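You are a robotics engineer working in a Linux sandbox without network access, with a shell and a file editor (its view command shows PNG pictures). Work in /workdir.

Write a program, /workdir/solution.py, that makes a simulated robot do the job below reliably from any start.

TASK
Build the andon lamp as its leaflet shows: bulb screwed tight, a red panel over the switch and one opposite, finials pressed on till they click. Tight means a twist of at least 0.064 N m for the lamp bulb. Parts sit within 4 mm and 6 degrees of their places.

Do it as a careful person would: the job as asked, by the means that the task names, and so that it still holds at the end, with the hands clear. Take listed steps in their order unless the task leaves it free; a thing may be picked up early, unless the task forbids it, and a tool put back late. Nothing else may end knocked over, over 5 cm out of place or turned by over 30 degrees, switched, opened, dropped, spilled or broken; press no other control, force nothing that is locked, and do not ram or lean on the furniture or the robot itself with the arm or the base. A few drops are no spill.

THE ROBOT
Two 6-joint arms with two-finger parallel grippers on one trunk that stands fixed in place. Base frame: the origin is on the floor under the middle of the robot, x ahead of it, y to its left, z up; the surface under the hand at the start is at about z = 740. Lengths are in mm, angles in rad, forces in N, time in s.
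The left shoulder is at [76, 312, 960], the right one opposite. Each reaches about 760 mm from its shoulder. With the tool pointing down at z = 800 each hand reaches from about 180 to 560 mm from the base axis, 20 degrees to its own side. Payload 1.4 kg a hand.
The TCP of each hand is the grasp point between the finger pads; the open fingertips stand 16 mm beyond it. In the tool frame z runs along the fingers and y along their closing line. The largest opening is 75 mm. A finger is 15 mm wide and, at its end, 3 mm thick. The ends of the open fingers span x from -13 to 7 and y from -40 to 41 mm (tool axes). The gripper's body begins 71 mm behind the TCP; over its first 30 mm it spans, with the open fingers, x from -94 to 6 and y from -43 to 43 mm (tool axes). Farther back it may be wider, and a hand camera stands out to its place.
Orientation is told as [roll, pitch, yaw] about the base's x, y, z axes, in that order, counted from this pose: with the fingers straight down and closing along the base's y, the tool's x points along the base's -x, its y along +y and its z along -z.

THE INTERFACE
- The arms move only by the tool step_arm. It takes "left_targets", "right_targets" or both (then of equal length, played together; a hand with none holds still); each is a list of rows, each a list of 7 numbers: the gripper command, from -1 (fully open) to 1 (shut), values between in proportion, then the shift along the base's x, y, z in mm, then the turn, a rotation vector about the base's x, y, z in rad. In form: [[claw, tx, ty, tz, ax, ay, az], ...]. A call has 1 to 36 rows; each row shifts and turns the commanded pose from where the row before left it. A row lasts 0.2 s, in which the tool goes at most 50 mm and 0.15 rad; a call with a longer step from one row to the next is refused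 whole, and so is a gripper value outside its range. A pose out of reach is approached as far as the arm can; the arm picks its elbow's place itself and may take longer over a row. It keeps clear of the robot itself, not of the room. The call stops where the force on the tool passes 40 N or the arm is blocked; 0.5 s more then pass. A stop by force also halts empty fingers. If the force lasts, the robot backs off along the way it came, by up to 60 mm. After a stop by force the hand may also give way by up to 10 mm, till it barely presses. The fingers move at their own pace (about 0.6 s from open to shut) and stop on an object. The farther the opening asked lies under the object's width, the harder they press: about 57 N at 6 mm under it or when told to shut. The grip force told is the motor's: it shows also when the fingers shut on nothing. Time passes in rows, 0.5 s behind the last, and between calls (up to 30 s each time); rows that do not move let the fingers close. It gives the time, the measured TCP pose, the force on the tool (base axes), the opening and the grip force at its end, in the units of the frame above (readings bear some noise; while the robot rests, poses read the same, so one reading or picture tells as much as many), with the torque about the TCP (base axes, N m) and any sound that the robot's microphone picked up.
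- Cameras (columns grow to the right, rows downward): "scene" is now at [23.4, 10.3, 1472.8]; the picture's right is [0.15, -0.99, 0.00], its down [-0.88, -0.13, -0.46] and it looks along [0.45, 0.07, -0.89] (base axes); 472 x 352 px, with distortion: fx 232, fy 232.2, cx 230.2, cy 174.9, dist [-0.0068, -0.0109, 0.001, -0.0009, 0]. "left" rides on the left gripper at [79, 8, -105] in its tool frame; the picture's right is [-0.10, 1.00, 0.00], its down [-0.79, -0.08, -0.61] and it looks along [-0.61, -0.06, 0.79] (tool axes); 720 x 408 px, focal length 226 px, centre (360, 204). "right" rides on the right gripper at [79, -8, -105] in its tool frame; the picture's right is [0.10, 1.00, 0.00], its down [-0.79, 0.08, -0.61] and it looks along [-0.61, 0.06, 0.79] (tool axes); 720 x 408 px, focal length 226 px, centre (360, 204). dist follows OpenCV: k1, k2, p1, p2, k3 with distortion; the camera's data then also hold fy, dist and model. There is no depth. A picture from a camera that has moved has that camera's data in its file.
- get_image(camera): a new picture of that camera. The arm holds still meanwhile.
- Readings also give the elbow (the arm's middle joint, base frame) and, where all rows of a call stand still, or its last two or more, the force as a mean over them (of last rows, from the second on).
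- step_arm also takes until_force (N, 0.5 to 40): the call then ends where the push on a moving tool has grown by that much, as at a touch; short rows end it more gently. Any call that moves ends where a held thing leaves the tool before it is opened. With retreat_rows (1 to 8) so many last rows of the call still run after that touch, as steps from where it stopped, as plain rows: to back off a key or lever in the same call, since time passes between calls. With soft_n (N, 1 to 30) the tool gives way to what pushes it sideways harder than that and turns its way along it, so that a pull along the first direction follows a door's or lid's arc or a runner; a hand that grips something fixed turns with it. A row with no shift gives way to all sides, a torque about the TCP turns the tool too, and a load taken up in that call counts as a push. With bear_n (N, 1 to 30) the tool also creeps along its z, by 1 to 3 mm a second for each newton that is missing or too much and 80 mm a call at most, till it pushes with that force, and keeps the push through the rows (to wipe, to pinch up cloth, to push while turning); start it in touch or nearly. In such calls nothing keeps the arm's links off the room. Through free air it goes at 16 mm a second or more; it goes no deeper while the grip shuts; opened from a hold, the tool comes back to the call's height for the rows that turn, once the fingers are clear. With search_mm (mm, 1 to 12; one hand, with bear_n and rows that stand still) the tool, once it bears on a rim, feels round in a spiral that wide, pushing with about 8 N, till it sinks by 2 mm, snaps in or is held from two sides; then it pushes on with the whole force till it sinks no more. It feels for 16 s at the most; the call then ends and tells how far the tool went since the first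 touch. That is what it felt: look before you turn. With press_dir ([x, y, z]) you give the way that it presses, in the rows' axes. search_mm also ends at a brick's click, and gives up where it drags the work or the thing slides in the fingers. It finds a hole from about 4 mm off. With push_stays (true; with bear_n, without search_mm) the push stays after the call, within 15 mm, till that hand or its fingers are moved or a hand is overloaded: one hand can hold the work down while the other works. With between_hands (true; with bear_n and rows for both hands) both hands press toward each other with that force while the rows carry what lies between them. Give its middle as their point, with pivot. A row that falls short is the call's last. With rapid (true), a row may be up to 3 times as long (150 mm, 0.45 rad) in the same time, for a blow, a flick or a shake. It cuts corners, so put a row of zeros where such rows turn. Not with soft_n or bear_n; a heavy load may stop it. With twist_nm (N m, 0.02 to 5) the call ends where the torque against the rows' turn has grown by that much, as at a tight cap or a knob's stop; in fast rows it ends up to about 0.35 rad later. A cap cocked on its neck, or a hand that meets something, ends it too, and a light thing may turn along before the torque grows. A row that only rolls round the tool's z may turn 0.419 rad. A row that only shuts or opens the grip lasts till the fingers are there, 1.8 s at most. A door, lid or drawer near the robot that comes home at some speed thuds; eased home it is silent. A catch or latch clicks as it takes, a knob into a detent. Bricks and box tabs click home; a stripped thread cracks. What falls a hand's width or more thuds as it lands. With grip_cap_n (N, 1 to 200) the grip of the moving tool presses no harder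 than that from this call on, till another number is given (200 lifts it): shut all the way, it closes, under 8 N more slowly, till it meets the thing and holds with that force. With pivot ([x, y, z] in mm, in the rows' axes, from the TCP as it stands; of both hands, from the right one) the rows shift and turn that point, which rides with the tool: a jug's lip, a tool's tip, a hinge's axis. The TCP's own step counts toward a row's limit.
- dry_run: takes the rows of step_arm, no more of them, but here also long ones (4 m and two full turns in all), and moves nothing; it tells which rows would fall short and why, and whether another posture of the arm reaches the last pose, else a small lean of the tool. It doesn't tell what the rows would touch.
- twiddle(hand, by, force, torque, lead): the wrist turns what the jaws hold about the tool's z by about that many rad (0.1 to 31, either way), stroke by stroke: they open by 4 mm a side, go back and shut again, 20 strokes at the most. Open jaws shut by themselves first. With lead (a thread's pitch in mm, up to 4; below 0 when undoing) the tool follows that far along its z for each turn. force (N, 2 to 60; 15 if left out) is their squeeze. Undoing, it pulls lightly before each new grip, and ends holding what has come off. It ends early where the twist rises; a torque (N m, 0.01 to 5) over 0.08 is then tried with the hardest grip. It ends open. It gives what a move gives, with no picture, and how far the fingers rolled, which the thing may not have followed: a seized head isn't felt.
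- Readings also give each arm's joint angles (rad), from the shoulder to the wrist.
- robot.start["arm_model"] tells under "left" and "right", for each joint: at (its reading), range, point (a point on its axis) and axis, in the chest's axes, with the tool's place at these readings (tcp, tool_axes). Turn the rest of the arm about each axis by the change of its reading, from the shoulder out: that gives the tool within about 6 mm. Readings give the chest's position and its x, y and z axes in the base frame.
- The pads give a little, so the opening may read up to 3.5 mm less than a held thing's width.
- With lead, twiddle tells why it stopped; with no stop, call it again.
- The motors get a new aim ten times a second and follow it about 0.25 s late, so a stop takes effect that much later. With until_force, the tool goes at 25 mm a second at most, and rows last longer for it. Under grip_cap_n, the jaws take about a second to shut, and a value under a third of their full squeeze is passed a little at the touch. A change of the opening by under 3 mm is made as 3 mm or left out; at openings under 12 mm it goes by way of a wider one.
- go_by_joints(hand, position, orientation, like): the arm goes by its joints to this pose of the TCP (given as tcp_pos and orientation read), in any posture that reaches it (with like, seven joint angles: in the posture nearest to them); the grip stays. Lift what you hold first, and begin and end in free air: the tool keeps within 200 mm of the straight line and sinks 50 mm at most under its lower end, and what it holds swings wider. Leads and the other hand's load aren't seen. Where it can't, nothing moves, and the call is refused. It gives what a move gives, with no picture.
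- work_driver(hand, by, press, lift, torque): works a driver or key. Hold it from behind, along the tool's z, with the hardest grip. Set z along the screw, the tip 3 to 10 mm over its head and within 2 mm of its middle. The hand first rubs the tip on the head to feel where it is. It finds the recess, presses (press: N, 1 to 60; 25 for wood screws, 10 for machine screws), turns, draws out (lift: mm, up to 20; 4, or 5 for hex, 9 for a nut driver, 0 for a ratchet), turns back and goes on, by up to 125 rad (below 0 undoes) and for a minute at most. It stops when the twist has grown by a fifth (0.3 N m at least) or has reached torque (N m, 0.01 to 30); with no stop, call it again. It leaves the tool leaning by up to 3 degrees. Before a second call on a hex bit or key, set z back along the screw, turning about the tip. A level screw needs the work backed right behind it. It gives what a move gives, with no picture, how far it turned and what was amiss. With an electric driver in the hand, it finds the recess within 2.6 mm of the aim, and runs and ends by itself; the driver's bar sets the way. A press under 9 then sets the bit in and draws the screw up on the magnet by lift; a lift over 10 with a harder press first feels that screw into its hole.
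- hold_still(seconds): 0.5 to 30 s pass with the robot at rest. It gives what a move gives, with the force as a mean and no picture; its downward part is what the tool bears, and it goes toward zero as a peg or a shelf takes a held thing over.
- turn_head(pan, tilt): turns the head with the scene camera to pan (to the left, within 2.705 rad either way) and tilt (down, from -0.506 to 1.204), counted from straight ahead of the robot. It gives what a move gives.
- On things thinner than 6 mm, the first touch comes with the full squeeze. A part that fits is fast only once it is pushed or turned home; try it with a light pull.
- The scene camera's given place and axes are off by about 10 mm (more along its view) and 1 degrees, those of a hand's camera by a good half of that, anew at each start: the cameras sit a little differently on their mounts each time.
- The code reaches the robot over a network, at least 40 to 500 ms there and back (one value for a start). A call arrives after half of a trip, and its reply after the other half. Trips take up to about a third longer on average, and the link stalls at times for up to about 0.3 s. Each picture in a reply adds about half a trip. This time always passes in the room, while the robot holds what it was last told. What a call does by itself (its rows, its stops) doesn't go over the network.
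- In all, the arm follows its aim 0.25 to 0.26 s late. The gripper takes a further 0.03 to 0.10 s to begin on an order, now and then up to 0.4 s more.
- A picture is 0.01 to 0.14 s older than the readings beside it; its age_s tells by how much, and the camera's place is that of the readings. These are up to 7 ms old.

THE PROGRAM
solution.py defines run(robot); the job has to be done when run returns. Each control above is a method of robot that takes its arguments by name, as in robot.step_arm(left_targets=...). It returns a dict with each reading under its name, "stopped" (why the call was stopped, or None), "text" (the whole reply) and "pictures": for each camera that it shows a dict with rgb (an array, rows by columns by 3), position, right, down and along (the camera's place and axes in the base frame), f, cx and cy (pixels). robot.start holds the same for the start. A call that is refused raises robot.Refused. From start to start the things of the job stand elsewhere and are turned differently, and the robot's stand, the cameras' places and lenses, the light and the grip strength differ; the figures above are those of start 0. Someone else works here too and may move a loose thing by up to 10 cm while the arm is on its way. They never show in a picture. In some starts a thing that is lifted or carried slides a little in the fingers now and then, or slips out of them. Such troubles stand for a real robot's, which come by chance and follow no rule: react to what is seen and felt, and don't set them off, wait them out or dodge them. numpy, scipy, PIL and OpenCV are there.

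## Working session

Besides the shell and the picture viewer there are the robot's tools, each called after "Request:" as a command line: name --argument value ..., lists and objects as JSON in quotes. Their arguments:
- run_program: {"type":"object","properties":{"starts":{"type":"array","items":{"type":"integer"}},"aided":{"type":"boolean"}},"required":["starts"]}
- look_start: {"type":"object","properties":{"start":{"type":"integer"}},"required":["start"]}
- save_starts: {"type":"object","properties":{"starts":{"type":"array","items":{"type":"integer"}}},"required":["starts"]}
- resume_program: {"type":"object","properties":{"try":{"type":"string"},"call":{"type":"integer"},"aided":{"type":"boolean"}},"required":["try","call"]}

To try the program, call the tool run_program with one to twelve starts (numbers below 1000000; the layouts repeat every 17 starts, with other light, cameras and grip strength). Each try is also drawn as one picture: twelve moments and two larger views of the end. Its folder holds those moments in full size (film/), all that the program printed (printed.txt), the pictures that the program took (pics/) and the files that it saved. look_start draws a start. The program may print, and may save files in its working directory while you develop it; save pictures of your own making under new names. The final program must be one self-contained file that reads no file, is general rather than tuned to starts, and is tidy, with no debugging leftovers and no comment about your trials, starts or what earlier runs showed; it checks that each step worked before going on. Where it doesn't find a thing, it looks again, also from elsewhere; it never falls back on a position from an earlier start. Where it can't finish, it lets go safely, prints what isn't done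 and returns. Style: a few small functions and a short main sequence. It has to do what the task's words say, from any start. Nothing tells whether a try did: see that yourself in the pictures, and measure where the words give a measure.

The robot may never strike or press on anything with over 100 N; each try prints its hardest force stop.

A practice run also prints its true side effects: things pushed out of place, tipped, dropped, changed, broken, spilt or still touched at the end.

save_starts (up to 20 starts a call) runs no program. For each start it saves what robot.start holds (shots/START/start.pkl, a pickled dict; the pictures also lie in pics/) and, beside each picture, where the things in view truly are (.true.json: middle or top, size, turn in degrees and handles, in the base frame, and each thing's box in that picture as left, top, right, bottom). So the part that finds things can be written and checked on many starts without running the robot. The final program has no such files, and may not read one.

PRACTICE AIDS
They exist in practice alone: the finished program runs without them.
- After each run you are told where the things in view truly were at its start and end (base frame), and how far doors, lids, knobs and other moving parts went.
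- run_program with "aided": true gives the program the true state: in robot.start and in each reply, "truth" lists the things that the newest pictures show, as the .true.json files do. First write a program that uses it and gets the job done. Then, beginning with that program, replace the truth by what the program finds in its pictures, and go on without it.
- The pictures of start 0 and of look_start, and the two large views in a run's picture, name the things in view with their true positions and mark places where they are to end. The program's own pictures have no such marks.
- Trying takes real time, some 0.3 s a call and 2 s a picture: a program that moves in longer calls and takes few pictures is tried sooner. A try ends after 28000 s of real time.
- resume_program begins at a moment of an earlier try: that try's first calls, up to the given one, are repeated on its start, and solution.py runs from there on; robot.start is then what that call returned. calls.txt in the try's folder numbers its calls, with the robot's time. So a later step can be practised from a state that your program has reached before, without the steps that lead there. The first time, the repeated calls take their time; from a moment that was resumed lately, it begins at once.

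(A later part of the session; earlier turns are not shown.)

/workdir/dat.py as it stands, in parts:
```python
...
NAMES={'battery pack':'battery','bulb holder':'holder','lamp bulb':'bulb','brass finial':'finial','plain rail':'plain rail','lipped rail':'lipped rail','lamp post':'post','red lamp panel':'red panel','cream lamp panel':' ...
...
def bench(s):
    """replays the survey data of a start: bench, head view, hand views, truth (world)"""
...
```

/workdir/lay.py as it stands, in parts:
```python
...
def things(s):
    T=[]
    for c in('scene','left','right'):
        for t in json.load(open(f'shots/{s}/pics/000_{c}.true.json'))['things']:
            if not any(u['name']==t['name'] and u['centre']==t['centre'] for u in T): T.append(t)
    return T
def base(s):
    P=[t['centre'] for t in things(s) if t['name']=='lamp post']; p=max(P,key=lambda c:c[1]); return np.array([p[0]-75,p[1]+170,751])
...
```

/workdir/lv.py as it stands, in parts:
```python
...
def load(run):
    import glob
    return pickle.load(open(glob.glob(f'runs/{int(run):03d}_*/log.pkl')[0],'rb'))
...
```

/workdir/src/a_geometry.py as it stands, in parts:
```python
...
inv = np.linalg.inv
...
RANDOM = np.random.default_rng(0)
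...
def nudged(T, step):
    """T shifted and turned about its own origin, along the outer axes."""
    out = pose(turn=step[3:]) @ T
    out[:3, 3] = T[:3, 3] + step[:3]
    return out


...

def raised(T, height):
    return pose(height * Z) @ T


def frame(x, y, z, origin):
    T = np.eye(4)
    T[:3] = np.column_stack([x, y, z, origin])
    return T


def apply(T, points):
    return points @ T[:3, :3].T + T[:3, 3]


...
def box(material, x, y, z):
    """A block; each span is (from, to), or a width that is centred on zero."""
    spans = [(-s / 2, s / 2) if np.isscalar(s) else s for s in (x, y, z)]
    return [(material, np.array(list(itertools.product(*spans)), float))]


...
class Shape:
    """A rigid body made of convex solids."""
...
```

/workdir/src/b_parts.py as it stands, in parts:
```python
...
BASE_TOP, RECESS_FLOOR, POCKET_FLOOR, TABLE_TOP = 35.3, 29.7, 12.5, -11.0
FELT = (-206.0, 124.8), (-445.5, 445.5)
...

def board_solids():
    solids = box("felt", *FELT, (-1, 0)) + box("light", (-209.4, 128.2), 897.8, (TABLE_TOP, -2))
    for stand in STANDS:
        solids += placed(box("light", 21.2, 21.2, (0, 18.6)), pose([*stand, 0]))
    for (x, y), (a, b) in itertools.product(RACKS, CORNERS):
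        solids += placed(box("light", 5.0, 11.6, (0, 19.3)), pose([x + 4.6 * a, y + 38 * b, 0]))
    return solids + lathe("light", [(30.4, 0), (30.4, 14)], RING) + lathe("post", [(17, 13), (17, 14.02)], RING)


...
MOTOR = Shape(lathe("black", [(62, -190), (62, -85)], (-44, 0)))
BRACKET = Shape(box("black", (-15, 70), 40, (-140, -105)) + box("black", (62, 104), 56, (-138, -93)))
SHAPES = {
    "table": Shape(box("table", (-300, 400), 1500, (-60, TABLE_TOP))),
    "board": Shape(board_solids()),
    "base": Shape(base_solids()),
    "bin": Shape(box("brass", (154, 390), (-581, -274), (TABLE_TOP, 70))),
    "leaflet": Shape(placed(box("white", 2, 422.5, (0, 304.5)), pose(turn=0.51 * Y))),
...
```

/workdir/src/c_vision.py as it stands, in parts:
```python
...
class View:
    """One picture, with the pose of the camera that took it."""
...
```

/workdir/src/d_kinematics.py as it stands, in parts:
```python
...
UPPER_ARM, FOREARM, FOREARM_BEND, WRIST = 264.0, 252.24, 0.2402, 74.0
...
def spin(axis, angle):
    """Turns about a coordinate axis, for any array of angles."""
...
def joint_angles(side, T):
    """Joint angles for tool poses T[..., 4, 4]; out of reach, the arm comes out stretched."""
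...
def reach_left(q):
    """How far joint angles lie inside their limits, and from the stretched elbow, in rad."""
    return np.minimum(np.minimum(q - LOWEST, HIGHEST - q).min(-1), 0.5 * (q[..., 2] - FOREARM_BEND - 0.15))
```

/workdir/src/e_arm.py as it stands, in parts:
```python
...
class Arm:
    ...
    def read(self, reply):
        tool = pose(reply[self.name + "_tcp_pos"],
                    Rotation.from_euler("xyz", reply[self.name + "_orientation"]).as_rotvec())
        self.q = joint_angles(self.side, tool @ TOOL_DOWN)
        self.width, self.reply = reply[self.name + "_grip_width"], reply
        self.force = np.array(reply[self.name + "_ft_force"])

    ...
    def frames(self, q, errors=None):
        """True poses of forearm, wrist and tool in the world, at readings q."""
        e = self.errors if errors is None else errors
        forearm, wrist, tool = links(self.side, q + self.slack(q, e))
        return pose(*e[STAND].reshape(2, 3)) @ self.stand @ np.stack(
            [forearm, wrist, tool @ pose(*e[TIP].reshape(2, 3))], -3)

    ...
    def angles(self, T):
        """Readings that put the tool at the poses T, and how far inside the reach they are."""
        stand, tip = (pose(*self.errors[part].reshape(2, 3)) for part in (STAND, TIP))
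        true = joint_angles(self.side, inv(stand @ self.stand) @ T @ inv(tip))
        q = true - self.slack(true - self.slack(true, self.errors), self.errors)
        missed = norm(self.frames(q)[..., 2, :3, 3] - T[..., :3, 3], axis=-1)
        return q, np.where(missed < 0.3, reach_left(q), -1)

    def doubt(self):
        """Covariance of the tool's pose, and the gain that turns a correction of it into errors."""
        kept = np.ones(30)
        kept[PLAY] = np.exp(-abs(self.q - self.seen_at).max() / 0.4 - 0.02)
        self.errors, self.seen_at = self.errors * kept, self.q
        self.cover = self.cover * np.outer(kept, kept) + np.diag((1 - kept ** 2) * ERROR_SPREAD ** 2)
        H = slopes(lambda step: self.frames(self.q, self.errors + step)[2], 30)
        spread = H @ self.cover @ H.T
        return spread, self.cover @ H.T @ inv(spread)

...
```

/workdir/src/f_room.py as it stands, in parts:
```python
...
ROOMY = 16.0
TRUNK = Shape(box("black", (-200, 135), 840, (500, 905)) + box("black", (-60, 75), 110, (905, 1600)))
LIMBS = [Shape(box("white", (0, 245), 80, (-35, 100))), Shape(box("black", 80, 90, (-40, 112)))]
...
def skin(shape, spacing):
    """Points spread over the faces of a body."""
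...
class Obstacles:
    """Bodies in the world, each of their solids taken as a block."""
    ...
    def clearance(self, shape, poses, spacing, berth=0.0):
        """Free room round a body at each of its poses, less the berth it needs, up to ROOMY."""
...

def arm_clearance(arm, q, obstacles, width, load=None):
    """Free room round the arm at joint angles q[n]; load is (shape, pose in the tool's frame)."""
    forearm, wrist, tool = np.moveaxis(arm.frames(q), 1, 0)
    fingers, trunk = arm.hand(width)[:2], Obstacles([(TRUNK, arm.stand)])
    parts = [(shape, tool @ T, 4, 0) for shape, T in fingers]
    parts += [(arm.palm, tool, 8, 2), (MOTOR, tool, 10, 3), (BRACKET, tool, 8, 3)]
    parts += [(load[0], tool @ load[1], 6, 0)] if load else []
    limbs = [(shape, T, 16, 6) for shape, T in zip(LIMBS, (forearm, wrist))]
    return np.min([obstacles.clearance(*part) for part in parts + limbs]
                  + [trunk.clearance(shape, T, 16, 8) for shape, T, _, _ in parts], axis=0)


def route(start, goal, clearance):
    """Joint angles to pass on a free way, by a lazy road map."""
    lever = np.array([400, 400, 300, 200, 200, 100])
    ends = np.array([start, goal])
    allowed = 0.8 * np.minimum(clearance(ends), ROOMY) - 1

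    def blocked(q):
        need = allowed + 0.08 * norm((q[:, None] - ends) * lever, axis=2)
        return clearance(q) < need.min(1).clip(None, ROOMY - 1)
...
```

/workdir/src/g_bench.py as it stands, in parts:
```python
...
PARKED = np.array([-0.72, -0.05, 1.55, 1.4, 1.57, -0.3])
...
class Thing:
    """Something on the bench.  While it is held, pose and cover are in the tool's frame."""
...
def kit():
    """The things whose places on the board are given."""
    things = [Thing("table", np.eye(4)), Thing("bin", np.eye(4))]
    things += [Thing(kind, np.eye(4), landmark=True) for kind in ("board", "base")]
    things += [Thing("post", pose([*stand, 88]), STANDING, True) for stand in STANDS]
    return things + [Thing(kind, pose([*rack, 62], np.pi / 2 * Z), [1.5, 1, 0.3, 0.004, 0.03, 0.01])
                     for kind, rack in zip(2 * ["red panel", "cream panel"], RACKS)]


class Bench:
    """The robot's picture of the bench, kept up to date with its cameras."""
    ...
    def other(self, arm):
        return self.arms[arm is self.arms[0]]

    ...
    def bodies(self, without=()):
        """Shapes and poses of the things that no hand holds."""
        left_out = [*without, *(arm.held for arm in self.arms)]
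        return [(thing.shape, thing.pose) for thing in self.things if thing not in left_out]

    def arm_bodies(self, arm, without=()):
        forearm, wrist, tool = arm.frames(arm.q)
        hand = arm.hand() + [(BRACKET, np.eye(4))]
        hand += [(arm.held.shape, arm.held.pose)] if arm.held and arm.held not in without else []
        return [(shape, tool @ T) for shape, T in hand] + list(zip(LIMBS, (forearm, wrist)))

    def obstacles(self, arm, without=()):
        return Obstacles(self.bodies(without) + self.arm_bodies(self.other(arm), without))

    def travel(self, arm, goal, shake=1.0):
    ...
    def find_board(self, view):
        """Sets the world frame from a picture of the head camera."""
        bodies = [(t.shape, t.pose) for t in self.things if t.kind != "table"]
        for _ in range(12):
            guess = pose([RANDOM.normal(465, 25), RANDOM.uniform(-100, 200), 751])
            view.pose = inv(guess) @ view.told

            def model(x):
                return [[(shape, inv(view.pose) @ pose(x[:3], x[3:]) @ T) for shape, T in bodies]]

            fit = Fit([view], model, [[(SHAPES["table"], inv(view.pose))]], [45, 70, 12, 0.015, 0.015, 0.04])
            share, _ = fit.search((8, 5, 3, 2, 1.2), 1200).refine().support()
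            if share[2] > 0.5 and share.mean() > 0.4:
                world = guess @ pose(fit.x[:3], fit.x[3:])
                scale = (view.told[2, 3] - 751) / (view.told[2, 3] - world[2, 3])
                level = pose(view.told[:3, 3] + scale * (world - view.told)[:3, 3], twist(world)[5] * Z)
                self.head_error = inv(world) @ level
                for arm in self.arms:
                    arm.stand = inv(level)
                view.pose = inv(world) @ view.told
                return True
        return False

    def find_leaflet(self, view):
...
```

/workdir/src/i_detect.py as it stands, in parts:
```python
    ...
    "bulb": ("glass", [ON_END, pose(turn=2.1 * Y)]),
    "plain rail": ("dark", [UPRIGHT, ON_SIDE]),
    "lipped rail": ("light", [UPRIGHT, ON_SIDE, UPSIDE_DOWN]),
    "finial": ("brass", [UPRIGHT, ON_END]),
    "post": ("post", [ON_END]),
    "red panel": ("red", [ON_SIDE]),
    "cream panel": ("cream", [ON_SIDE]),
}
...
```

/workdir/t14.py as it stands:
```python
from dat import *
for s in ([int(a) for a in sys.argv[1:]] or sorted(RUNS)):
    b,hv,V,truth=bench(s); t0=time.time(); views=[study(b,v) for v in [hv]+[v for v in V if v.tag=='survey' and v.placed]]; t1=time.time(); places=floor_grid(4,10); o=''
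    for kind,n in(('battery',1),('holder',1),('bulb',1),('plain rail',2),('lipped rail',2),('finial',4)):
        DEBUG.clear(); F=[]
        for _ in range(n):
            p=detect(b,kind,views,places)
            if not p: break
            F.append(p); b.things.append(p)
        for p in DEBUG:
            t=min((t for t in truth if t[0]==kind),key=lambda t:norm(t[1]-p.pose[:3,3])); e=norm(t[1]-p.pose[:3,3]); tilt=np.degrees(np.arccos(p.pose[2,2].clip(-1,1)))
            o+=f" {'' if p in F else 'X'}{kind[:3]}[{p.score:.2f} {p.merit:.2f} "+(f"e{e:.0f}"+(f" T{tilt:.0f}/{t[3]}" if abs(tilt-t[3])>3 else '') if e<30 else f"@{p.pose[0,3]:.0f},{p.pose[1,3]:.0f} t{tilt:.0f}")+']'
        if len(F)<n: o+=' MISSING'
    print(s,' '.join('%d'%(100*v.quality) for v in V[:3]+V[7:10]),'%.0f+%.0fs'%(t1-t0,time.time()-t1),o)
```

```bash
cd /workdir
python - <<'E'
s=open('src/f_room.py').read()
a=s.index('def arm_clearance'); b=s.index('def route(')
s=s[:a]+'''def arm_clearance(arm, q, obstacles, width, load=None):
    """Free room round the arm at joint angles q[n]; load is (shape, pose in the tool's frame)."""
    forearm, wrist, tool = np.moveaxis(arm.frames(q), 1, 0)
    parts = [(finger, tool @ slid(s * width / 2, Y), 4, 0) for finger, s in zip(arm.fingers, (1, -1))]
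    parts += [(arm.palm, tool, 8, 2), (MOTOR, tool, 10, 3), (BRACKET, tool, 8, 3)]
    parts += [(load[0], tool @ load[1], 6, 0)] if load else []
    limbs = [(shape, T, 16, 6) for shape, T in zip(LIMBS, (forearm, wrist))]
    trunk = Obstacles([(TRUNK, arm.stand)])
    return np.min([obstacles.clearance(*part) for part in parts + limbs]
                  + [trunk.clearance(shape, T, 16, 5) for shape, T, _, _ in parts], axis=0)


'''+s[b:]
s=s.replace('box("black", (-200, 135), 840, (500, 905))','box("black", (-200, 130), 840, (700, 905))')
open('src/f_room.py','w').write(s)
s=open('src/a_geometry.py').read()
s=s.replace('''def raised(T, height):
    return pose(height * Z) @ T
''','''def slid(distance, way):
    """Shifts along a direction, for any array of distances."""
    T = np.tile(np.eye(4), np.shape(distance) + (1, 1))
    T[..., :3, 3] = np.multiply.outer(distance, way)
    return T


def raised(T, height):
    return slid(height, Z) @ T
''')
open('src/a_geometry.py','w').write(s)
E
cat > src/j_plan.py <<'E'


# ---------------------------------------------------------------- choosing grasps

def round_pinches(height, width, steps):
    return [((0, 0, height), np.cos(a) * X + np.sin(a) * Y, width, 0) for a in np.arange(steps) * np.pi / steps]


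PANEL_PINCHES = [((x, 0, 53), Y, 4, abs(x) / 30) for x in (-20, 0, 20)]
# For each kind of part: its pinches (middle, closing line, width, price), how far past the middle
# the fingertips may reach, and how many turns about its z axis leave it the same.
HOLDS = {
    "battery": ([((0, 0, 5), Y, 30, 0), ((0, 0, 5), X, 46, 2), ((0, 0, 0), Z, 17, 3), ((0, 0, 0), Y, 30, 1)], (3.5,), 2),
    "holder": (round_pinches(6, 26.5, 12), (8,), 4),
    "bulb": (round_pinches(10.5, 32, 12), (8, 12), 24),
    "post": ([((0, 0, z), axis, 18.5, 0.3 + z / 100) for z in (-30, -5, 20, 40) for axis in (X, Y)], (12,), 4),
    "red panel": (PANEL_PINCHES, (8,), 2),
    "cream panel": (PANEL_PINCHES, (8,), 2),
    "plain rail": ([((x, 0, 0.5), Y, 18.2, abs(x) / 30) for x in (-20, 0, 20)]
                   + [((x, 0, 0), Z, 11, 0.5) for x in (-30, 0, 30, -68, 68)], (3.5, 2), 2),
    "lipped rail": ([((x, 0, 5), Y, 18.2, abs(x) / 30) for x in (-20, 0, 20)]
                    + [((x, 0, 5.5), Z, 11, 0.5) for x in (-67, 67)], (4, 7), 2),
    "finial": (round_pinches(-2, 15.6, 12), (2, 4), 24),
}
SPARE = 13.0


class Grasps:
    """The ways to hold a kind of part: tool poses in its frame, widths, prices and lengths of approach."""

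    def __init__(self, kind):
        shape, (pinches, overlaps, _) = SHAPES[kind], HOLDS[kind]
        rows = []
        for (middle, axis, width, price), sign, overlap in itertools.product(pinches, (1, -1), overlaps):
            for angle in np.arange(24) * np.pi / 12:
                z = pose(turn=angle * axis)[:3, :3] @ (Y if axis[2] else -Z)
                T = frame(np.cross(sign * axis, z), sign * axis, z, middle - (16 - overlap) * z)
                x, y, z = apply(inv(T), skin(shape, 3)).T
                in_fingers = (x < 8) & (x > -9 - 0.9 * (16 - z)) & (z < 17.5)
                bumps = in_fingers & (abs(y) > width / 2 + 1.5)
                bumps |= (z < -58) & (x > -98) & (x < 12) | (z < -88) & (x < 108) & (x > 0)
                if not bumps.any():
                    approach = np.clip(42 - z[(x < 8) & (x > -30)].min(), 40, 100)
                    rows.append((T, width, price + 0.05 * (max(overlaps) - overlap), approach))
        self.tool, self.width, self.price, self.approach = map(np.array, zip(*rows))


grasps = functools.cache(Grasps)


def alike(kind, T):
    """All poses in which a part looks as it does at T."""
    return T @ spin(2, np.arange(HOLDS[kind][2]) * 2 * np.pi / HOLDS[kind][2])


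def stance_costs(bench, arm, part, poses, index, rise, limit=250):
    """What it costs to hold a part at poses[n] with the grasps index[n]: infinite where the arm cannot
    reach or has no room to come and go, along its fingers when empty and straight up with the part."""
    g = grasps(part.kind)
    tool, cost = poses @ g.tool[index], np.full(len(index), np.inf)
    rows = np.flatnonzero((tool[:, 2, 2] < 0.05) & (abs(arm.rough_reach(tool) - 0.5) < 0.55))
    if not len(rows):
        return cost
    tool, back = tool[rows], -g.approach[index[rows]]
    q, reach = arm.angles(np.stack([tool, tool @ slid(back / 2, Z), tool @ slid(back, Z),
                                    raised(tool, rise / 2), raised(tool, rise)]))
    reach = np.where(np.ptp(q, axis=0).max(1) < 0.9, reach.min(0), -1)
    tilt = np.arccos(-tool[:, 2, 2].clip(-1, 1))
    rough = g.price[index[rows]] + 12 * (0.2 - reach).clip(0) + 1.2 * tilt ** 2
    keep = np.flatnonzero(reach > 0.035)
    keep = keep[np.argsort(rough[keep] + RANDOM.uniform(0, 1.5, len(keep)))[:limit]]
    if len(keep):
        q, width = q[:, keep].reshape(-1, 6), np.tile(g.width[index[rows[keep]]] + SPARE, 5)
        room = arm_clearance(arm, q, bench.obstacles(arm, [part], floor=False), width).reshape(5, -1).min(0)
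        above = arm_clearance(arm, q[:len(keep)], FLOOR, width[:len(keep)])
        crowded = 6 / room.clip(0.5, 12) + 0.6 / above.clip(0.3, 6)
        cost[rows[keep]] = np.where((room > 1) & (above > 0.5), rough[keep] + crowded, np.inf)
    return cost


def pick_costs(bench, arm, part):
    n = len(grasps(part.kind).tool)
    return stance_costs(bench, arm, part, np.tile(part.pose, (n, 1, 1)), np.arange(n), 30, 400)


def place_costs(bench, arm, part, goals, index, rise, limit=250):
    """Costs[goal, grasp] of setting a part down."""
    poses = np.repeat(goals, len(index), axis=0)
    return stance_costs(bench, arm, part, poses, np.tile(index, len(goals)), rise, limit).reshape(len(goals), -1)


class Plan:
    """Take a part with this arm and grasp, and bring it to this pose."""

    def __init__(self, cost=np.inf, arm=None, grasp=None, goal=None):
        self.cost, self.arm, self.grasp, self.goal = cost, arm, grasp, goal


def best_plan(bench, part, goals, rise):
    """The cheapest way to bring a part to one of the goals with a single grasp."""
    best = Plan()
    for arm in bench.arms:
        pick = pick_costs(bench, arm, part)
        index = np.argsort(pick)[:min(np.isfinite(pick).sum(), 200)]
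        if len(index):
            total = place_costs(bench, arm, part, goals, index, rise, 400) + pick[index]
            goal, k = np.unravel_index(total.argmin(), total.shape)
            if total[goal, k] < best.cost:
                best = Plan(total[goal, k], arm, index[k], goals[goal])
    return best
E
python - <<'E'
s=open('/workdir/src/j_plan.py').read()
s=s.replace("& (abs(arm.rough_reach(tool) - 0.5) < 0.55))","& (arm.rough_reach(tool) > -0.12))")
open('/workdir/src/j_plan.py','w').write(s)
s=open('/workdir/src/e_arm.py').read()
s=s.replace('''    def doubt(self):''','''    def rough_reach(self, T):
        q = joint_angles(self.side, inv(self.stand) @ T)
        return np.where(q[..., 2] > FOREARM_BEND + 1e-3, reach_left(q), -1)

    def doubt(self):''')
open('/workdir/src/e_arm.py','w').write(s)
s=open('/workdir/src/g_bench.py').read()
s=s.replace('''    def obstacles(self, arm, without=()):
        return Obstacles(self.bodies(without) + self.arm_bodies(self.other(arm), without))
''','''    def obstacles(self, arm, without=(), floor=True):
        flat = [] if floor else [t for t in self.things if t.kind in ("table", "board")]
        return Obstacles(self.bodies([*without, *flat]) + self.arm_bodies(self.other(arm), without))
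''')
s=s.replace('for kind in ("board", "base")]','for kind in ("board", "stands", "base")]').replace("if share[2] > 0.5","if share[3] > 0.5")
s=s.replace("FIXED = ",'FLOOR = Obstacles([(SHAPES[kind], np.eye(4)) for kind in ("table", "board")])\nFIXED = ')
open('/workdir/src/g_bench.py','w').write(s)
s=open('/workdir/src/b_parts.py').read()
s=s.replace('''def board_solids():
    solids = box("felt", *FELT, (-1, 0)) + box("light", (-209.4, 128.2), 897.8, (TABLE_TOP, -2))
''','''def stand_solids():
    solids = []
''').replace('''    "board": Shape(board_solids()),
''','''    "board": Shape(box("felt", *FELT, (-1, 0)) + box("light", (-209.4, 128.2), 897.8, (TABLE_TOP, -2))),
    "stands": Shape(stand_solids()),
''')
open('/workdir/src/b_parts.py','w').write(s)
E
cat > src/k_seats.py <<'E'


# ---------------------------------------------------------------- the lamp as the leaflet shows it

POST_FOOT, POST_TOP, PIN_TOP = BASE_TOP - 20.4, BASE_TOP + 124.1, BASE_TOP + 155.6


class Seat:
    """Where a part belongs.  It begins to go in at the height entry above that, and is let go at drop."""

    def __init__(self, kind, place, entry, across=False, drop=0.0, posts=()):
        self.kind, self.entry, self.drop, self.posts = kind, entry, drop, posts
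        self.nominal, self.part = pose(place, across * np.pi / 2 * Z), None

    def pose(self):
        """The seat as it follows the posts that it rests on."""
        if not self.posts:
            return self.nominal
        tops = np.array([apply(seat.part.pose, 70 * Z) for seat in self.posts])
        ought = np.array([apply(seat.nominal, 70 * Z) for seat in self.posts])
        span, usual = tops[-1] - tops[0], ought[-1] - ought[0]
        turn = np.cross(usual, span)[2] / 110 ** 2
        return nudged(self.nominal, np.r_[(tops - ought).mean(0)[:2], 0, 0, 0, turn])


def lamp_seats():
    """All seats in the order of the leaflet."""
    posts = {(a, b): Seat("post", (55 * a, 55 * b, POST_FOOT + 88), 20.4) for a, b in
             ((1, 1), (1, -1), (-1, 1), (-1, -1))}
    seats = [Seat("battery", (0, 0, POCKET_FLOOR + 8.5), 17.2, across=True, drop=9.5),
             Seat("holder", (0, 0, RECESS_FLOOR + 15.5), 5.6),
             Seat("bulb", (0, 0, RECESS_FLOOR + 31 + 18), 14), *posts.values()]

    def sides(kind, height, entry, across):
        return [Seat(kind, (55 * s * across, 55 * s * (not across), height), entry, across,
                     posts=[posts[(s, t) if across else (t, s)] for t in (1, -1)]) for s in (1, -1)]

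    seats += sides("red panel", BASE_TOP + 62, 124.1, True) + sides("cream panel", BASE_TOP + 62, 124.1, False)
    seats += sides("plain rail", POST_TOP + 5.5, 31.5, False) + sides("lipped rail", POST_TOP + 11, 20.5, True)
    return seats + [Seat("finial", (55 * a, 55 * b, POST_TOP + 22 + 9.1), 9.5, posts=[post])
                    for (a, b), post in posts.items()]
E
cat > t16.py <<'E'
from dat import *
def fake(s):
    st=pickle.load(open(f'shots/{s}/start.pkl','rb')); b=Bench(types.SimpleNamespace(start=st)); v=View(st['pictures']['scene']); O=pose(-lay.base(s))
    for a in b.arms: a.stand=O; a.q=a.aim=PARKED
    if not b.find_board(v): v.pose=O@v.told
    for a in b.arms: a.stand=O
    b.find_leaflet(v)
    for t in lay.things(s):
        k=NAMES[t['name']]
        if k=='post' or 'panel' in k: continue
        T=pose(np.array(t['centre'])-lay.base(s),np.radians(t['yaw'])*Z)
        if t['tilt']>60: T=T@pose(turn=np.radians(t['tilt'])*(X if 'rail' in k else Y))
        else: T=raised(T,max(0,-FLOOR.clearance(SHAPES[k],T[None],4)[0]))
        b.things.append(Thing(k,T))
    return b
if __name__=='__main__':
  for s in map(int,sys.argv[1:]):
    b=fake(s); o=''; t0=time.time()
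    for seat in lamp_seats():
        parts=[t for t in b.things if t.kind==seat.kind and not t.seated]
        if not parts: parts=[Thing('finial',pose([-150,-40,9.1]))]; b.things+=parts
        plans=[(best_plan(b,p,alike(p.kind,raised(seat.nominal,seat.drop)),seat.entry+12),p) for p in parts[:2]]
        pl,p=min(plans,key=lambda a:a[0].cost)
        if pl.arm:
            g=grasps(p.kind).tool[pl.grasp]; tl=lambda T:round(np.degrees(np.arccos(-(T@g)[2,2])))
            o+=f' {p.kind[:3]}:{pl.arm.name[0]}{pl.cost:.0f}({tl(p.pose)},{tl(pl.goal)})'
        else: o+=f" {p.kind[:3].upper()}:--{''.join(a.name[0] for a in b.arms if np.isfinite(pick_costs(b,a,p)).any())}"
        p.pose=seat.nominal; p.seated=True; seat.part=p
    print(s,lay.base(s)[:2],'%.0fs'%(time.time()-t0),o,flush=True)
E
(python t16.py 0 1 2 3 4 5 > v/o1 &  python t16.py 7 8 9 10 13 16 > v/o2; wait); cat v/o1 v/o2
```

```text
0 [440.  50.] 17s  bat:l3(0,0) hol:r1(15,15) BUL:--r pos:r4(45,45) pos:r3(30,30) pos:r3(30,30) pos:r3(15,15) red:l8(45,45) red:l2(30,30) cre:l2(30,30) cre:l3(45,45) pla:l2(15,15) pla:l2(30,30) lip:l2(30,30) lip:l1(15,15) fin:l4(45,45) fin:l4(45,45) fin:l2(15,15) fin:r2(15,15)
1 [490.   0.] 12s  BAT:-- hol:r1(15,15) bul:r3(30,60) pos:r4(45,45) pos:r3(30,30) pos:r3(30,30) pos:r3(30,30) RED:--lr red:l3(45,45) cre:l3(45,45) cre:l7(45,45) pla:l2(30,30) pla:l4(45,45) LIP:--l lip:l2(30,30) fin:l4(45,45) fin:r4(45,45) fin:l3(30,30) fin:r3(30,30)
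2 [490.  50.] 13s  BAT:-- HOL:-- BUL:--r pos:l5(60,60) pos:r4(45,45) pos:r4(45,45) pos:r3(30,30) RED:--lr red:l3(45,45) cre:l2(30,30) cre:l6(45,45) pla:l2(15,15) pla:l5(45,45) LIP:--l lip:l2(30,30) fin:l5(45,45) fin:r4(45,45) fin:l2(15,15) fin:l3(30,30)
3 [490.  50.] 13s  BAT:--lr hol:l2(30,30) bul:r3(30,60) pos:l5(60,60) pos:r4(45,45) pos:r4(45,45) pos:r3(30,30) RED:--lr red:l3(45,45) cre:l2(30,30) cre:l6(45,45) pla:l2(15,15) pla:l3(30,30) LIP:--l lip:l2(30,30) fin:l4(45,45) fin:r4(45,45) fin:l2(15,15) fin:l3(30,30)
4 [440. 150.] 11s  bat:l6(15,15) hol:l1(0,0) bul:r3(45,45) pos:l3(30,30) pos:l4(45,45) pos:r4(45,45) pos:r3(30,30) red:l8(45,45) red:l3(30,30) cre:l3(30,30) cre:l3(30,30) pla:l2(15,15) pla:l2(15,15) lip:l3(30,30) LIP:--l fin:l6(45,45) fin:l3(30,30) fin:l2(15,15) fin:l2(15,15)
5 [440. -50.] 17s  bat:r3(0,0) hol:r1(0,0) BUL:-- pos:r3(30,30) pos:r3(30,30) pos:r3(15,15) pos:r2(30,30) RED:--lr red:l3(30,30) cre:l3(30,30) CRE:--l pla:l2(30,30) pla:l4(45,45) lip:l3(45,45) lip:l2(30,30) FIN:-- fin:r3(30,30) fin:l2(15,15) fin:r2(15,15)
7 [490. -50.] 18s  bat:r5(0,0) HOL:-- bul:r4(15,75) pos:r4(45,45) pos:r3(30,30) pos:r3(30,30) pos:r3(30,30) RED:--lr red:l3(45,45) cre:l3(45,45) CRE:--l pla:l2(30,30) pla:l6(45,45) LIP:--l lip:l2(30,30) fin:r4(45,45) fin:r4(45,45) fin:r3(30,30) fin:r2(15,15)
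8 [490. 150.] 11s  bat:l3(0,0) hol:l1(0,0) BUL:-- pos:l4(45,45) pos:r5(60,60) pos:r5(60,60) pos:r3(30,30) RED:--lr red:l7(30,30) cre:l2(30,30) CRE:-- pla:l2(15,15) pla:l2(30,30) LIP:--l lip:l1(15,15) fin:l3(30,30) fin:l4(45,45) fin:l2(15,15) fin:l2(15,15)
9 [490. 100.] 12s  bat:l3(0,0) hol:l2(30,30) BUL:--r pos:l5(60,60) pos:r4(45,45) pos:r4(45,45) pos:r3(30,30) RED:--lr red:l4(45,45) cre:l2(30,30) CRE:-- pla:l2(15,15) PLA:--l LIP:--l lip:l2(15,15) fin:l4(30,30) fin:l4(45,45) fin:l2(15,15) fin:l3(30,30)
10 [490. 150.] 13s  bat:l4(0,0) hol:l2(30,30) bul:l4(45,45) pos:l4(45,45) pos:r5(60,60) pos:r5(60,60) pos:r3(30,30) RED:--lr red:l7(30,30) cre:l2(30,30) CRE:-- pla:l2(15,15) pla:l2(30,30) LIP:--l lip:l1(15,15) fin:l3(30,30) fin:l4(45,45) fin:l2(15,15) fin:l2(15,15)
13 [440.  50.] 18s  bat:l9(15,15) hol:r2(15,15) BUL:-- pos:r4(45,45) pos:r3(30,30) pos:r3(30,30) pos:r3(15,15) red:l8(45,45) red:l2(30,30) cre:l2(30,30) cre:l3(45,45) pla:l2(15,15) pla:l2(30,30) lip:l3(30,30) lip:l1(15,15) fin:r5(45,45) fin:l4(45,45) fin:l2(15,15) fin:r2(15,15)
16 [490. 150.] 13s  bat:l4(0,0) hol:l1(0,0) bul:l5(30,60) pos:l4(45,45) pos:r5(60,60) pos:r5(60,60) pos:r3(30,30) RED:--lr red:l7(30,30) cre:l2(30,30) CRE:-- pla:l2(15,15) pla:l2(30,30) LIP:--l lip:l1(15,15) FIN:-- fin:l4(45,45) fin:l2(15,15) fin:l2(15,15)
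```

```bash
cd /workdir && wc -l src/*.py && ls
```

```text
  139 src/a_geometry.py
   91 src/b_parts.py
  263 src/c_vision.py
   49 src/d_kinematics.py
  137 src/e_arm.py
  117 src/f_room.py
  176 src/g_bench.py
   56 src/h_find.py
  203 src/i_detect.py
  110 src/j_plan.py
   41 src/k_seats.py
 1382 total
__pycache__
bundle.py
dat.py
dev.py
ex.py
grip.pkl
kin.py
lay.py
lv.py
mk.py
mont.py
pics
pl.py
rec.py
runs
scene.pkl
shots
solution.py
src
start0
t1.py
t10.py
t11.py
t12.py
t13.py
t14.py
t15.py
t16.py
t2.py
t3.py
t4.py
t5.py
t6.py
t7.py
t8.py
t9.py
v
x1.py
```

```bash
cd /workdir && cat src/a_geometry.py src/b_parts.py
```

```text
"""Builds the andon lamp with two soft, uncalibrated arms.

Everything is measured by fitting solid models to the edges in the pictures.
Poses are 4x4 matrices in mm.  The world frame stands on the board under the
middle of the lamp base, with z up and the switch on the -x side.
"""
import functools
import itertools

import cv2
import numpy as np
from scipy.linalg import block_diag
from scipy.sparse.csgraph import dijkstra
from scipy.spatial import ConvexHull
from scipy.spatial.transform import Rotation

# ---------------------------------------------------------------- poses

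inv = np.linalg.inv
norm = np.linalg.norm
X, Y, Z = np.eye(3)
RANDOM = np.random.default_rng(0)


def pose(shift=(0, 0, 0), turn=(0, 0, 0)):
    """The pose with this origin and this rotation vector."""
    T = np.eye(4)
    T[:3, :3] = cv2.Rodrigues(np.array(turn, float))[0]
    T[:3, 3] = shift
    return T


def twist(T):
    """Shift and rotation vector of a pose, as six numbers."""
    return np.r_[T[:3, 3], Rotation.from_matrix(T[:3, :3]).as_rotvec()]


def nudged(T, step):
    """T shifted and turned about its own origin, along the outer axes."""
    out = pose(turn=step[3:]) @ T
    out[:3, 3] = T[:3, 3] + step[:3]
    return out


def gap(A, B):
    """The step that nudges A onto B."""
    return np.r_[B[:3, 3] - A[:3, 3], twist(B @ inv(A))[3:]]


def slid(distance, way):
    """Shifts along a direction, for any array of distances."""
    T = np.tile(np.eye(4), np.shape(distance) + (1, 1))
    T[..., :3, 3] = np.multiply.outer(distance, way)
    return T


def raised(T, height):
    return slid(height, Z) @ T


def frame(x, y, z, origin):
    T = np.eye(4)
    T[:3] = np.column_stack([x, y, z, origin])
    return T


def apply(T, points):
    return points @ T[:3, :3].T + T[:3, 3]


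def slopes(function, size):
    """Derivatives of a pose-valued function of some numbers about zero, one column each."""
    centre = function(np.zeros(size))
    return np.array([gap(centre, function(1e-4 * e)) for e in np.eye(size)]).T / 1e-4


def unit(v):
    return v / np.maximum(norm(v, axis=-1, keepdims=True), 1e-9)


# ---------------------------------------------------------------- solids

COLOURS = dict(
    room=(170, 140, 110), table=(220, 188, 133), felt=(178, 173, 158), dark=(175, 118, 88),
    light=(243, 228, 186), hole=(35, 25, 20), green=(119, 217, 136), white=(240, 237, 232),
    glass=(240, 235, 222), steel=(180, 165, 150), brass=(204, 164, 68), red=(235, 108, 70),
    cream=(240, 218, 180), black=(60, 55, 55), post=(130, 82, 62), groove=(65, 40, 30))
MATERIAL = {name: i for i, name in enumerate(COLOURS)}
LOG_COLOUR = np.log(np.array(list(COLOURS.values())) + 25.0)
MAX_FACES = 18


def box(material, x, y, z):
    """A block; each span is (from, to), or a width that is centred on zero."""
    spans = [(-s / 2, s / 2) if np.isscalar(s) else s for s in (x, y, z)]
    return [(material, np.array(list(itertools.product(*spans)), float))]


def lathe(material, profile, at=(0, 0)):
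    """A round body along z from a profile of (diameter, height) pairs."""
    a = np.arange(16) * np.pi / 8
    rings = [np.c_[at[0] + 0.505 * d * np.cos(a), at[1] + 0.505 * d * np.sin(a), np.full(16, z)]
             for d, z in profile]
    return [(material, np.r_[low, high]) for low, high in zip(rings, rings[1:])]


def placed(solids, T):
    return [(material, apply(T, points)) for material, points in solids]


def faces_and_edges(points):
    """Planes of a convex hull, and its edges with the normals on their two sides."""
    hull = ConvexHull(points)
    _, first, face = np.unique(hull.equations.round(4) + 0.0, axis=0,
                               return_index=True, return_inverse=True)
    planes, face, edges = hull.equations[first], face.ravel(), []
    for i, k in itertools.product(range(len(face)), range(3)):
        j = hull.neighbors[i, k]
        if face[i] < face[j]:
            a, b = points[np.delete(hull.simplices[i], k)]
            stops = np.linspace(a, b, int(norm(b - a) // 50) + 2)
            edges += [[*ends, *planes[[face[i], face[j]], :3]] for ends in zip(stops, stops[1:])]
    return planes, edges


class Shape:
    """A rigid body made of convex solids."""

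    def __init__(self, solids):
        self.solids = solids
        hulls = [faces_and_edges(points) for _, points in solids]
        self.planes = np.array([np.resize(planes, (MAX_FACES, 4)) for planes, _ in hulls])
        self.edges = np.array([edge for _, edges in hulls for edge in edges])
        self.material = np.array([MATERIAL[material] for material, _ in solids])
        self.corners = np.array([box(None, *zip(p.min(0), p.max(0)))[0][1] for _, p in solids])
        self.points = np.concatenate([points for _, points in solids])

    def planes_at(self, T):
        return self.planes @ inv(T)


# ---------------------------------------------------------------- the kit and the gripper

CORNERS = list(itertools.product((1, -1), repeat=2))
BASE_TOP, RECESS_FLOOR, POCKET_FLOOR, TABLE_TOP = 35.3, 29.7, 12.5, -11.0
FELT = (-206.0, 124.8), (-445.5, 445.5)
STANDS = [(75, -170 - 60 * k) for k in range(4)]
RACKS = [(-157 + 70 * k, 170) for k in range(4)]
RING = (-19.6, -350.2)


def rim(material, outer, inner, z):
    """A square frame round a rectangular hole."""
    solids = []
    for s in (1, -1):
        solids += box(material, sorted((s * inner[0] / 2, s * outer / 2)), outer, z)
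        solids += box(material, inner[0], sorted((s * inner[1] / 2, s * outer / 2)), z)
    return solids


def base_solids():
    solids = rim("dark", 142.5, (57, 57), (0, BASE_TOP)) + rim("post", 57, (30.6, 46.4), (0, RECESS_FLOOR))
    solids += box("post", 30.6, 46.4, (0, POCKET_FLOOR)) + box("brass", (-71.8, -71.25), 44, (7, 26))
    for a, b in CORNERS:
        solids += placed(box("hole", 11.9, 11.9, (-1, 0.02)), pose([55 * a, 55 * b, BASE_TOP]))
    return solids


def stand_solids():
    solids = []
    for stand in STANDS:
        solids += placed(box("light", 21.2, 21.2, (0, 18.6)), pose([*stand, 0]))
    for (x, y), (a, b) in itertools.product(RACKS, CORNERS):
        solids += placed(box("light", 5.0, 11.6, (0, 19.3)), pose([x + 4.6 * a, y + 38 * b, 0]))
    return solids + lathe("light", [(30.4, 0), (30.4, 14)], RING) + lathe("post", [(17, 13), (17, 14.02)], RING)


def post_solids():
    solids = box("post", 11, 11, (-88, -67.6)) + box("groove", 9.6, 9.6, (-67.6, 56.5))
    for a, b in CORNERS:
        solids += placed(box("post", 6.7, 6.7, (-67.6, 56.5)), pose([5.9 * a, 5.9 * b, 0]))
    return solids + lathe("light", [(7, 56.5), (7, 88)])


def rail_solids(material, low):
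    holes = [lathe("hole", [(8.1, low - 0.02), (8.1, low + 11.02)], (x, 0))[0] for x in (55, -55)]
    return box(material, 156, 18.2, (low, low + 11)) + holes


def finger_solids(side, carriage):
    """A finger with its pad in the plane y = 0, on the side of y with the given sign."""
    bend = [(5.4, 0, -10), (5.4, 7.7, -10), (-28.5, 7.7, -10), (-28.5, 0.7, -10)]
    tip = [(5.7, 0, 16), (5.7, 2.7, 16), (-6.4, 2.7, 16), (-6.4, 0, 16)]
    root = [(9, 4, -62.1), (9, 22.7, -62.1), (-60, 23.2, -62.1), (-78.2, 4.8, -62.1), (5.5, 23.3, -46.9)]
    solids = [("black", np.array(bend + tip, float)), ("black", np.array(bend + root, float))]
    if carriage:
        solids += box("black", (-62.4, 5.6), (4, 23.8), (-66.7, -62.1))
        solids += box("black", (-12, 5.6), (-34.8, 4), (-66.7, -62.1))
        solids += box("black", (-12, 3.6), (-34.8, -5), (-74, -66.7))
    return placed(solids, np.diag([1, side, 1, 1]))


def palm_solids(side):
    outline = [(-8, -38.1), (-8, 42.7), (-46, -38.2), (-46, 38), (-80, -36), (-80, 36)]
    plate = np.array([(x, y, z) for x, y in outline for z in (-84, -78.5)])
    solids = box("black", (-22, -1.7), (-37, 43.6), (-78.5, -70.8)) + [("black", plate)]
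    return placed(solids, np.diag([1, side, 1, 1]))


MOTOR = Shape(lathe("black", [(62, -190), (62, -85)], (-44, 0)))
BRACKET = Shape(box("black", (-15, 70), 40, (-140, -105)) + box("black", (62, 104), 56, (-138, -93)))
SHAPES = {
    "table": Shape(box("table", (-300, 400), 1500, (-60, TABLE_TOP))),
    "board": Shape(box("felt", *FELT, (-1, 0)) + box("light", (-209.4, 128.2), 897.8, (TABLE_TOP, -2))),
    "stands": Shape(stand_solids()),
    "base": Shape(base_solids()),
    "bin": Shape(box("brass", (154, 390), (-581, -274), (TABLE_TOP, 70))),
    "leaflet": Shape(placed(box("white", 2, 422.5, (0, 304.5)), pose(turn=0.51 * Y))),
    "battery": Shape(box("green", 46, 30, 17)),
    "holder": Shape(box("white", 56, 56, (-15.5, -6.3)) + lathe("white", [(26.5, -6.3), (26.5, 15.5)])
                    + lathe("post", [(17, 14), (17, 15.52)])),
    "bulb": Shape(lathe("steel", [(14.4, -32), (14.4, -13.5)])
                  + lathe("glass", [(14, -13.5), (32, 1.2), (32, 19.8), (16, 32)])),
    "post": Shape(post_solids()),
    "red panel": Shape(box("light", 99, 4, 124) + box("red", 83, 4.04, 108)),
    "cream panel": Shape(box("light", 99, 4, 124) + box("cream", 83, 4.04, 108)),
    "plain rail": Shape(rail_solids("dark", -5.5)),
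    "lipped rail": Shape(rail_solids("light", 0) + box("light", 89, 18.2, (-11, 0))),
    "finial": Shape(lathe("brass", [(15.6, -9.1), (15.6, 1.8), (14, 4.8), (9.6, 7.7), (1, 9.6)])),
}
```

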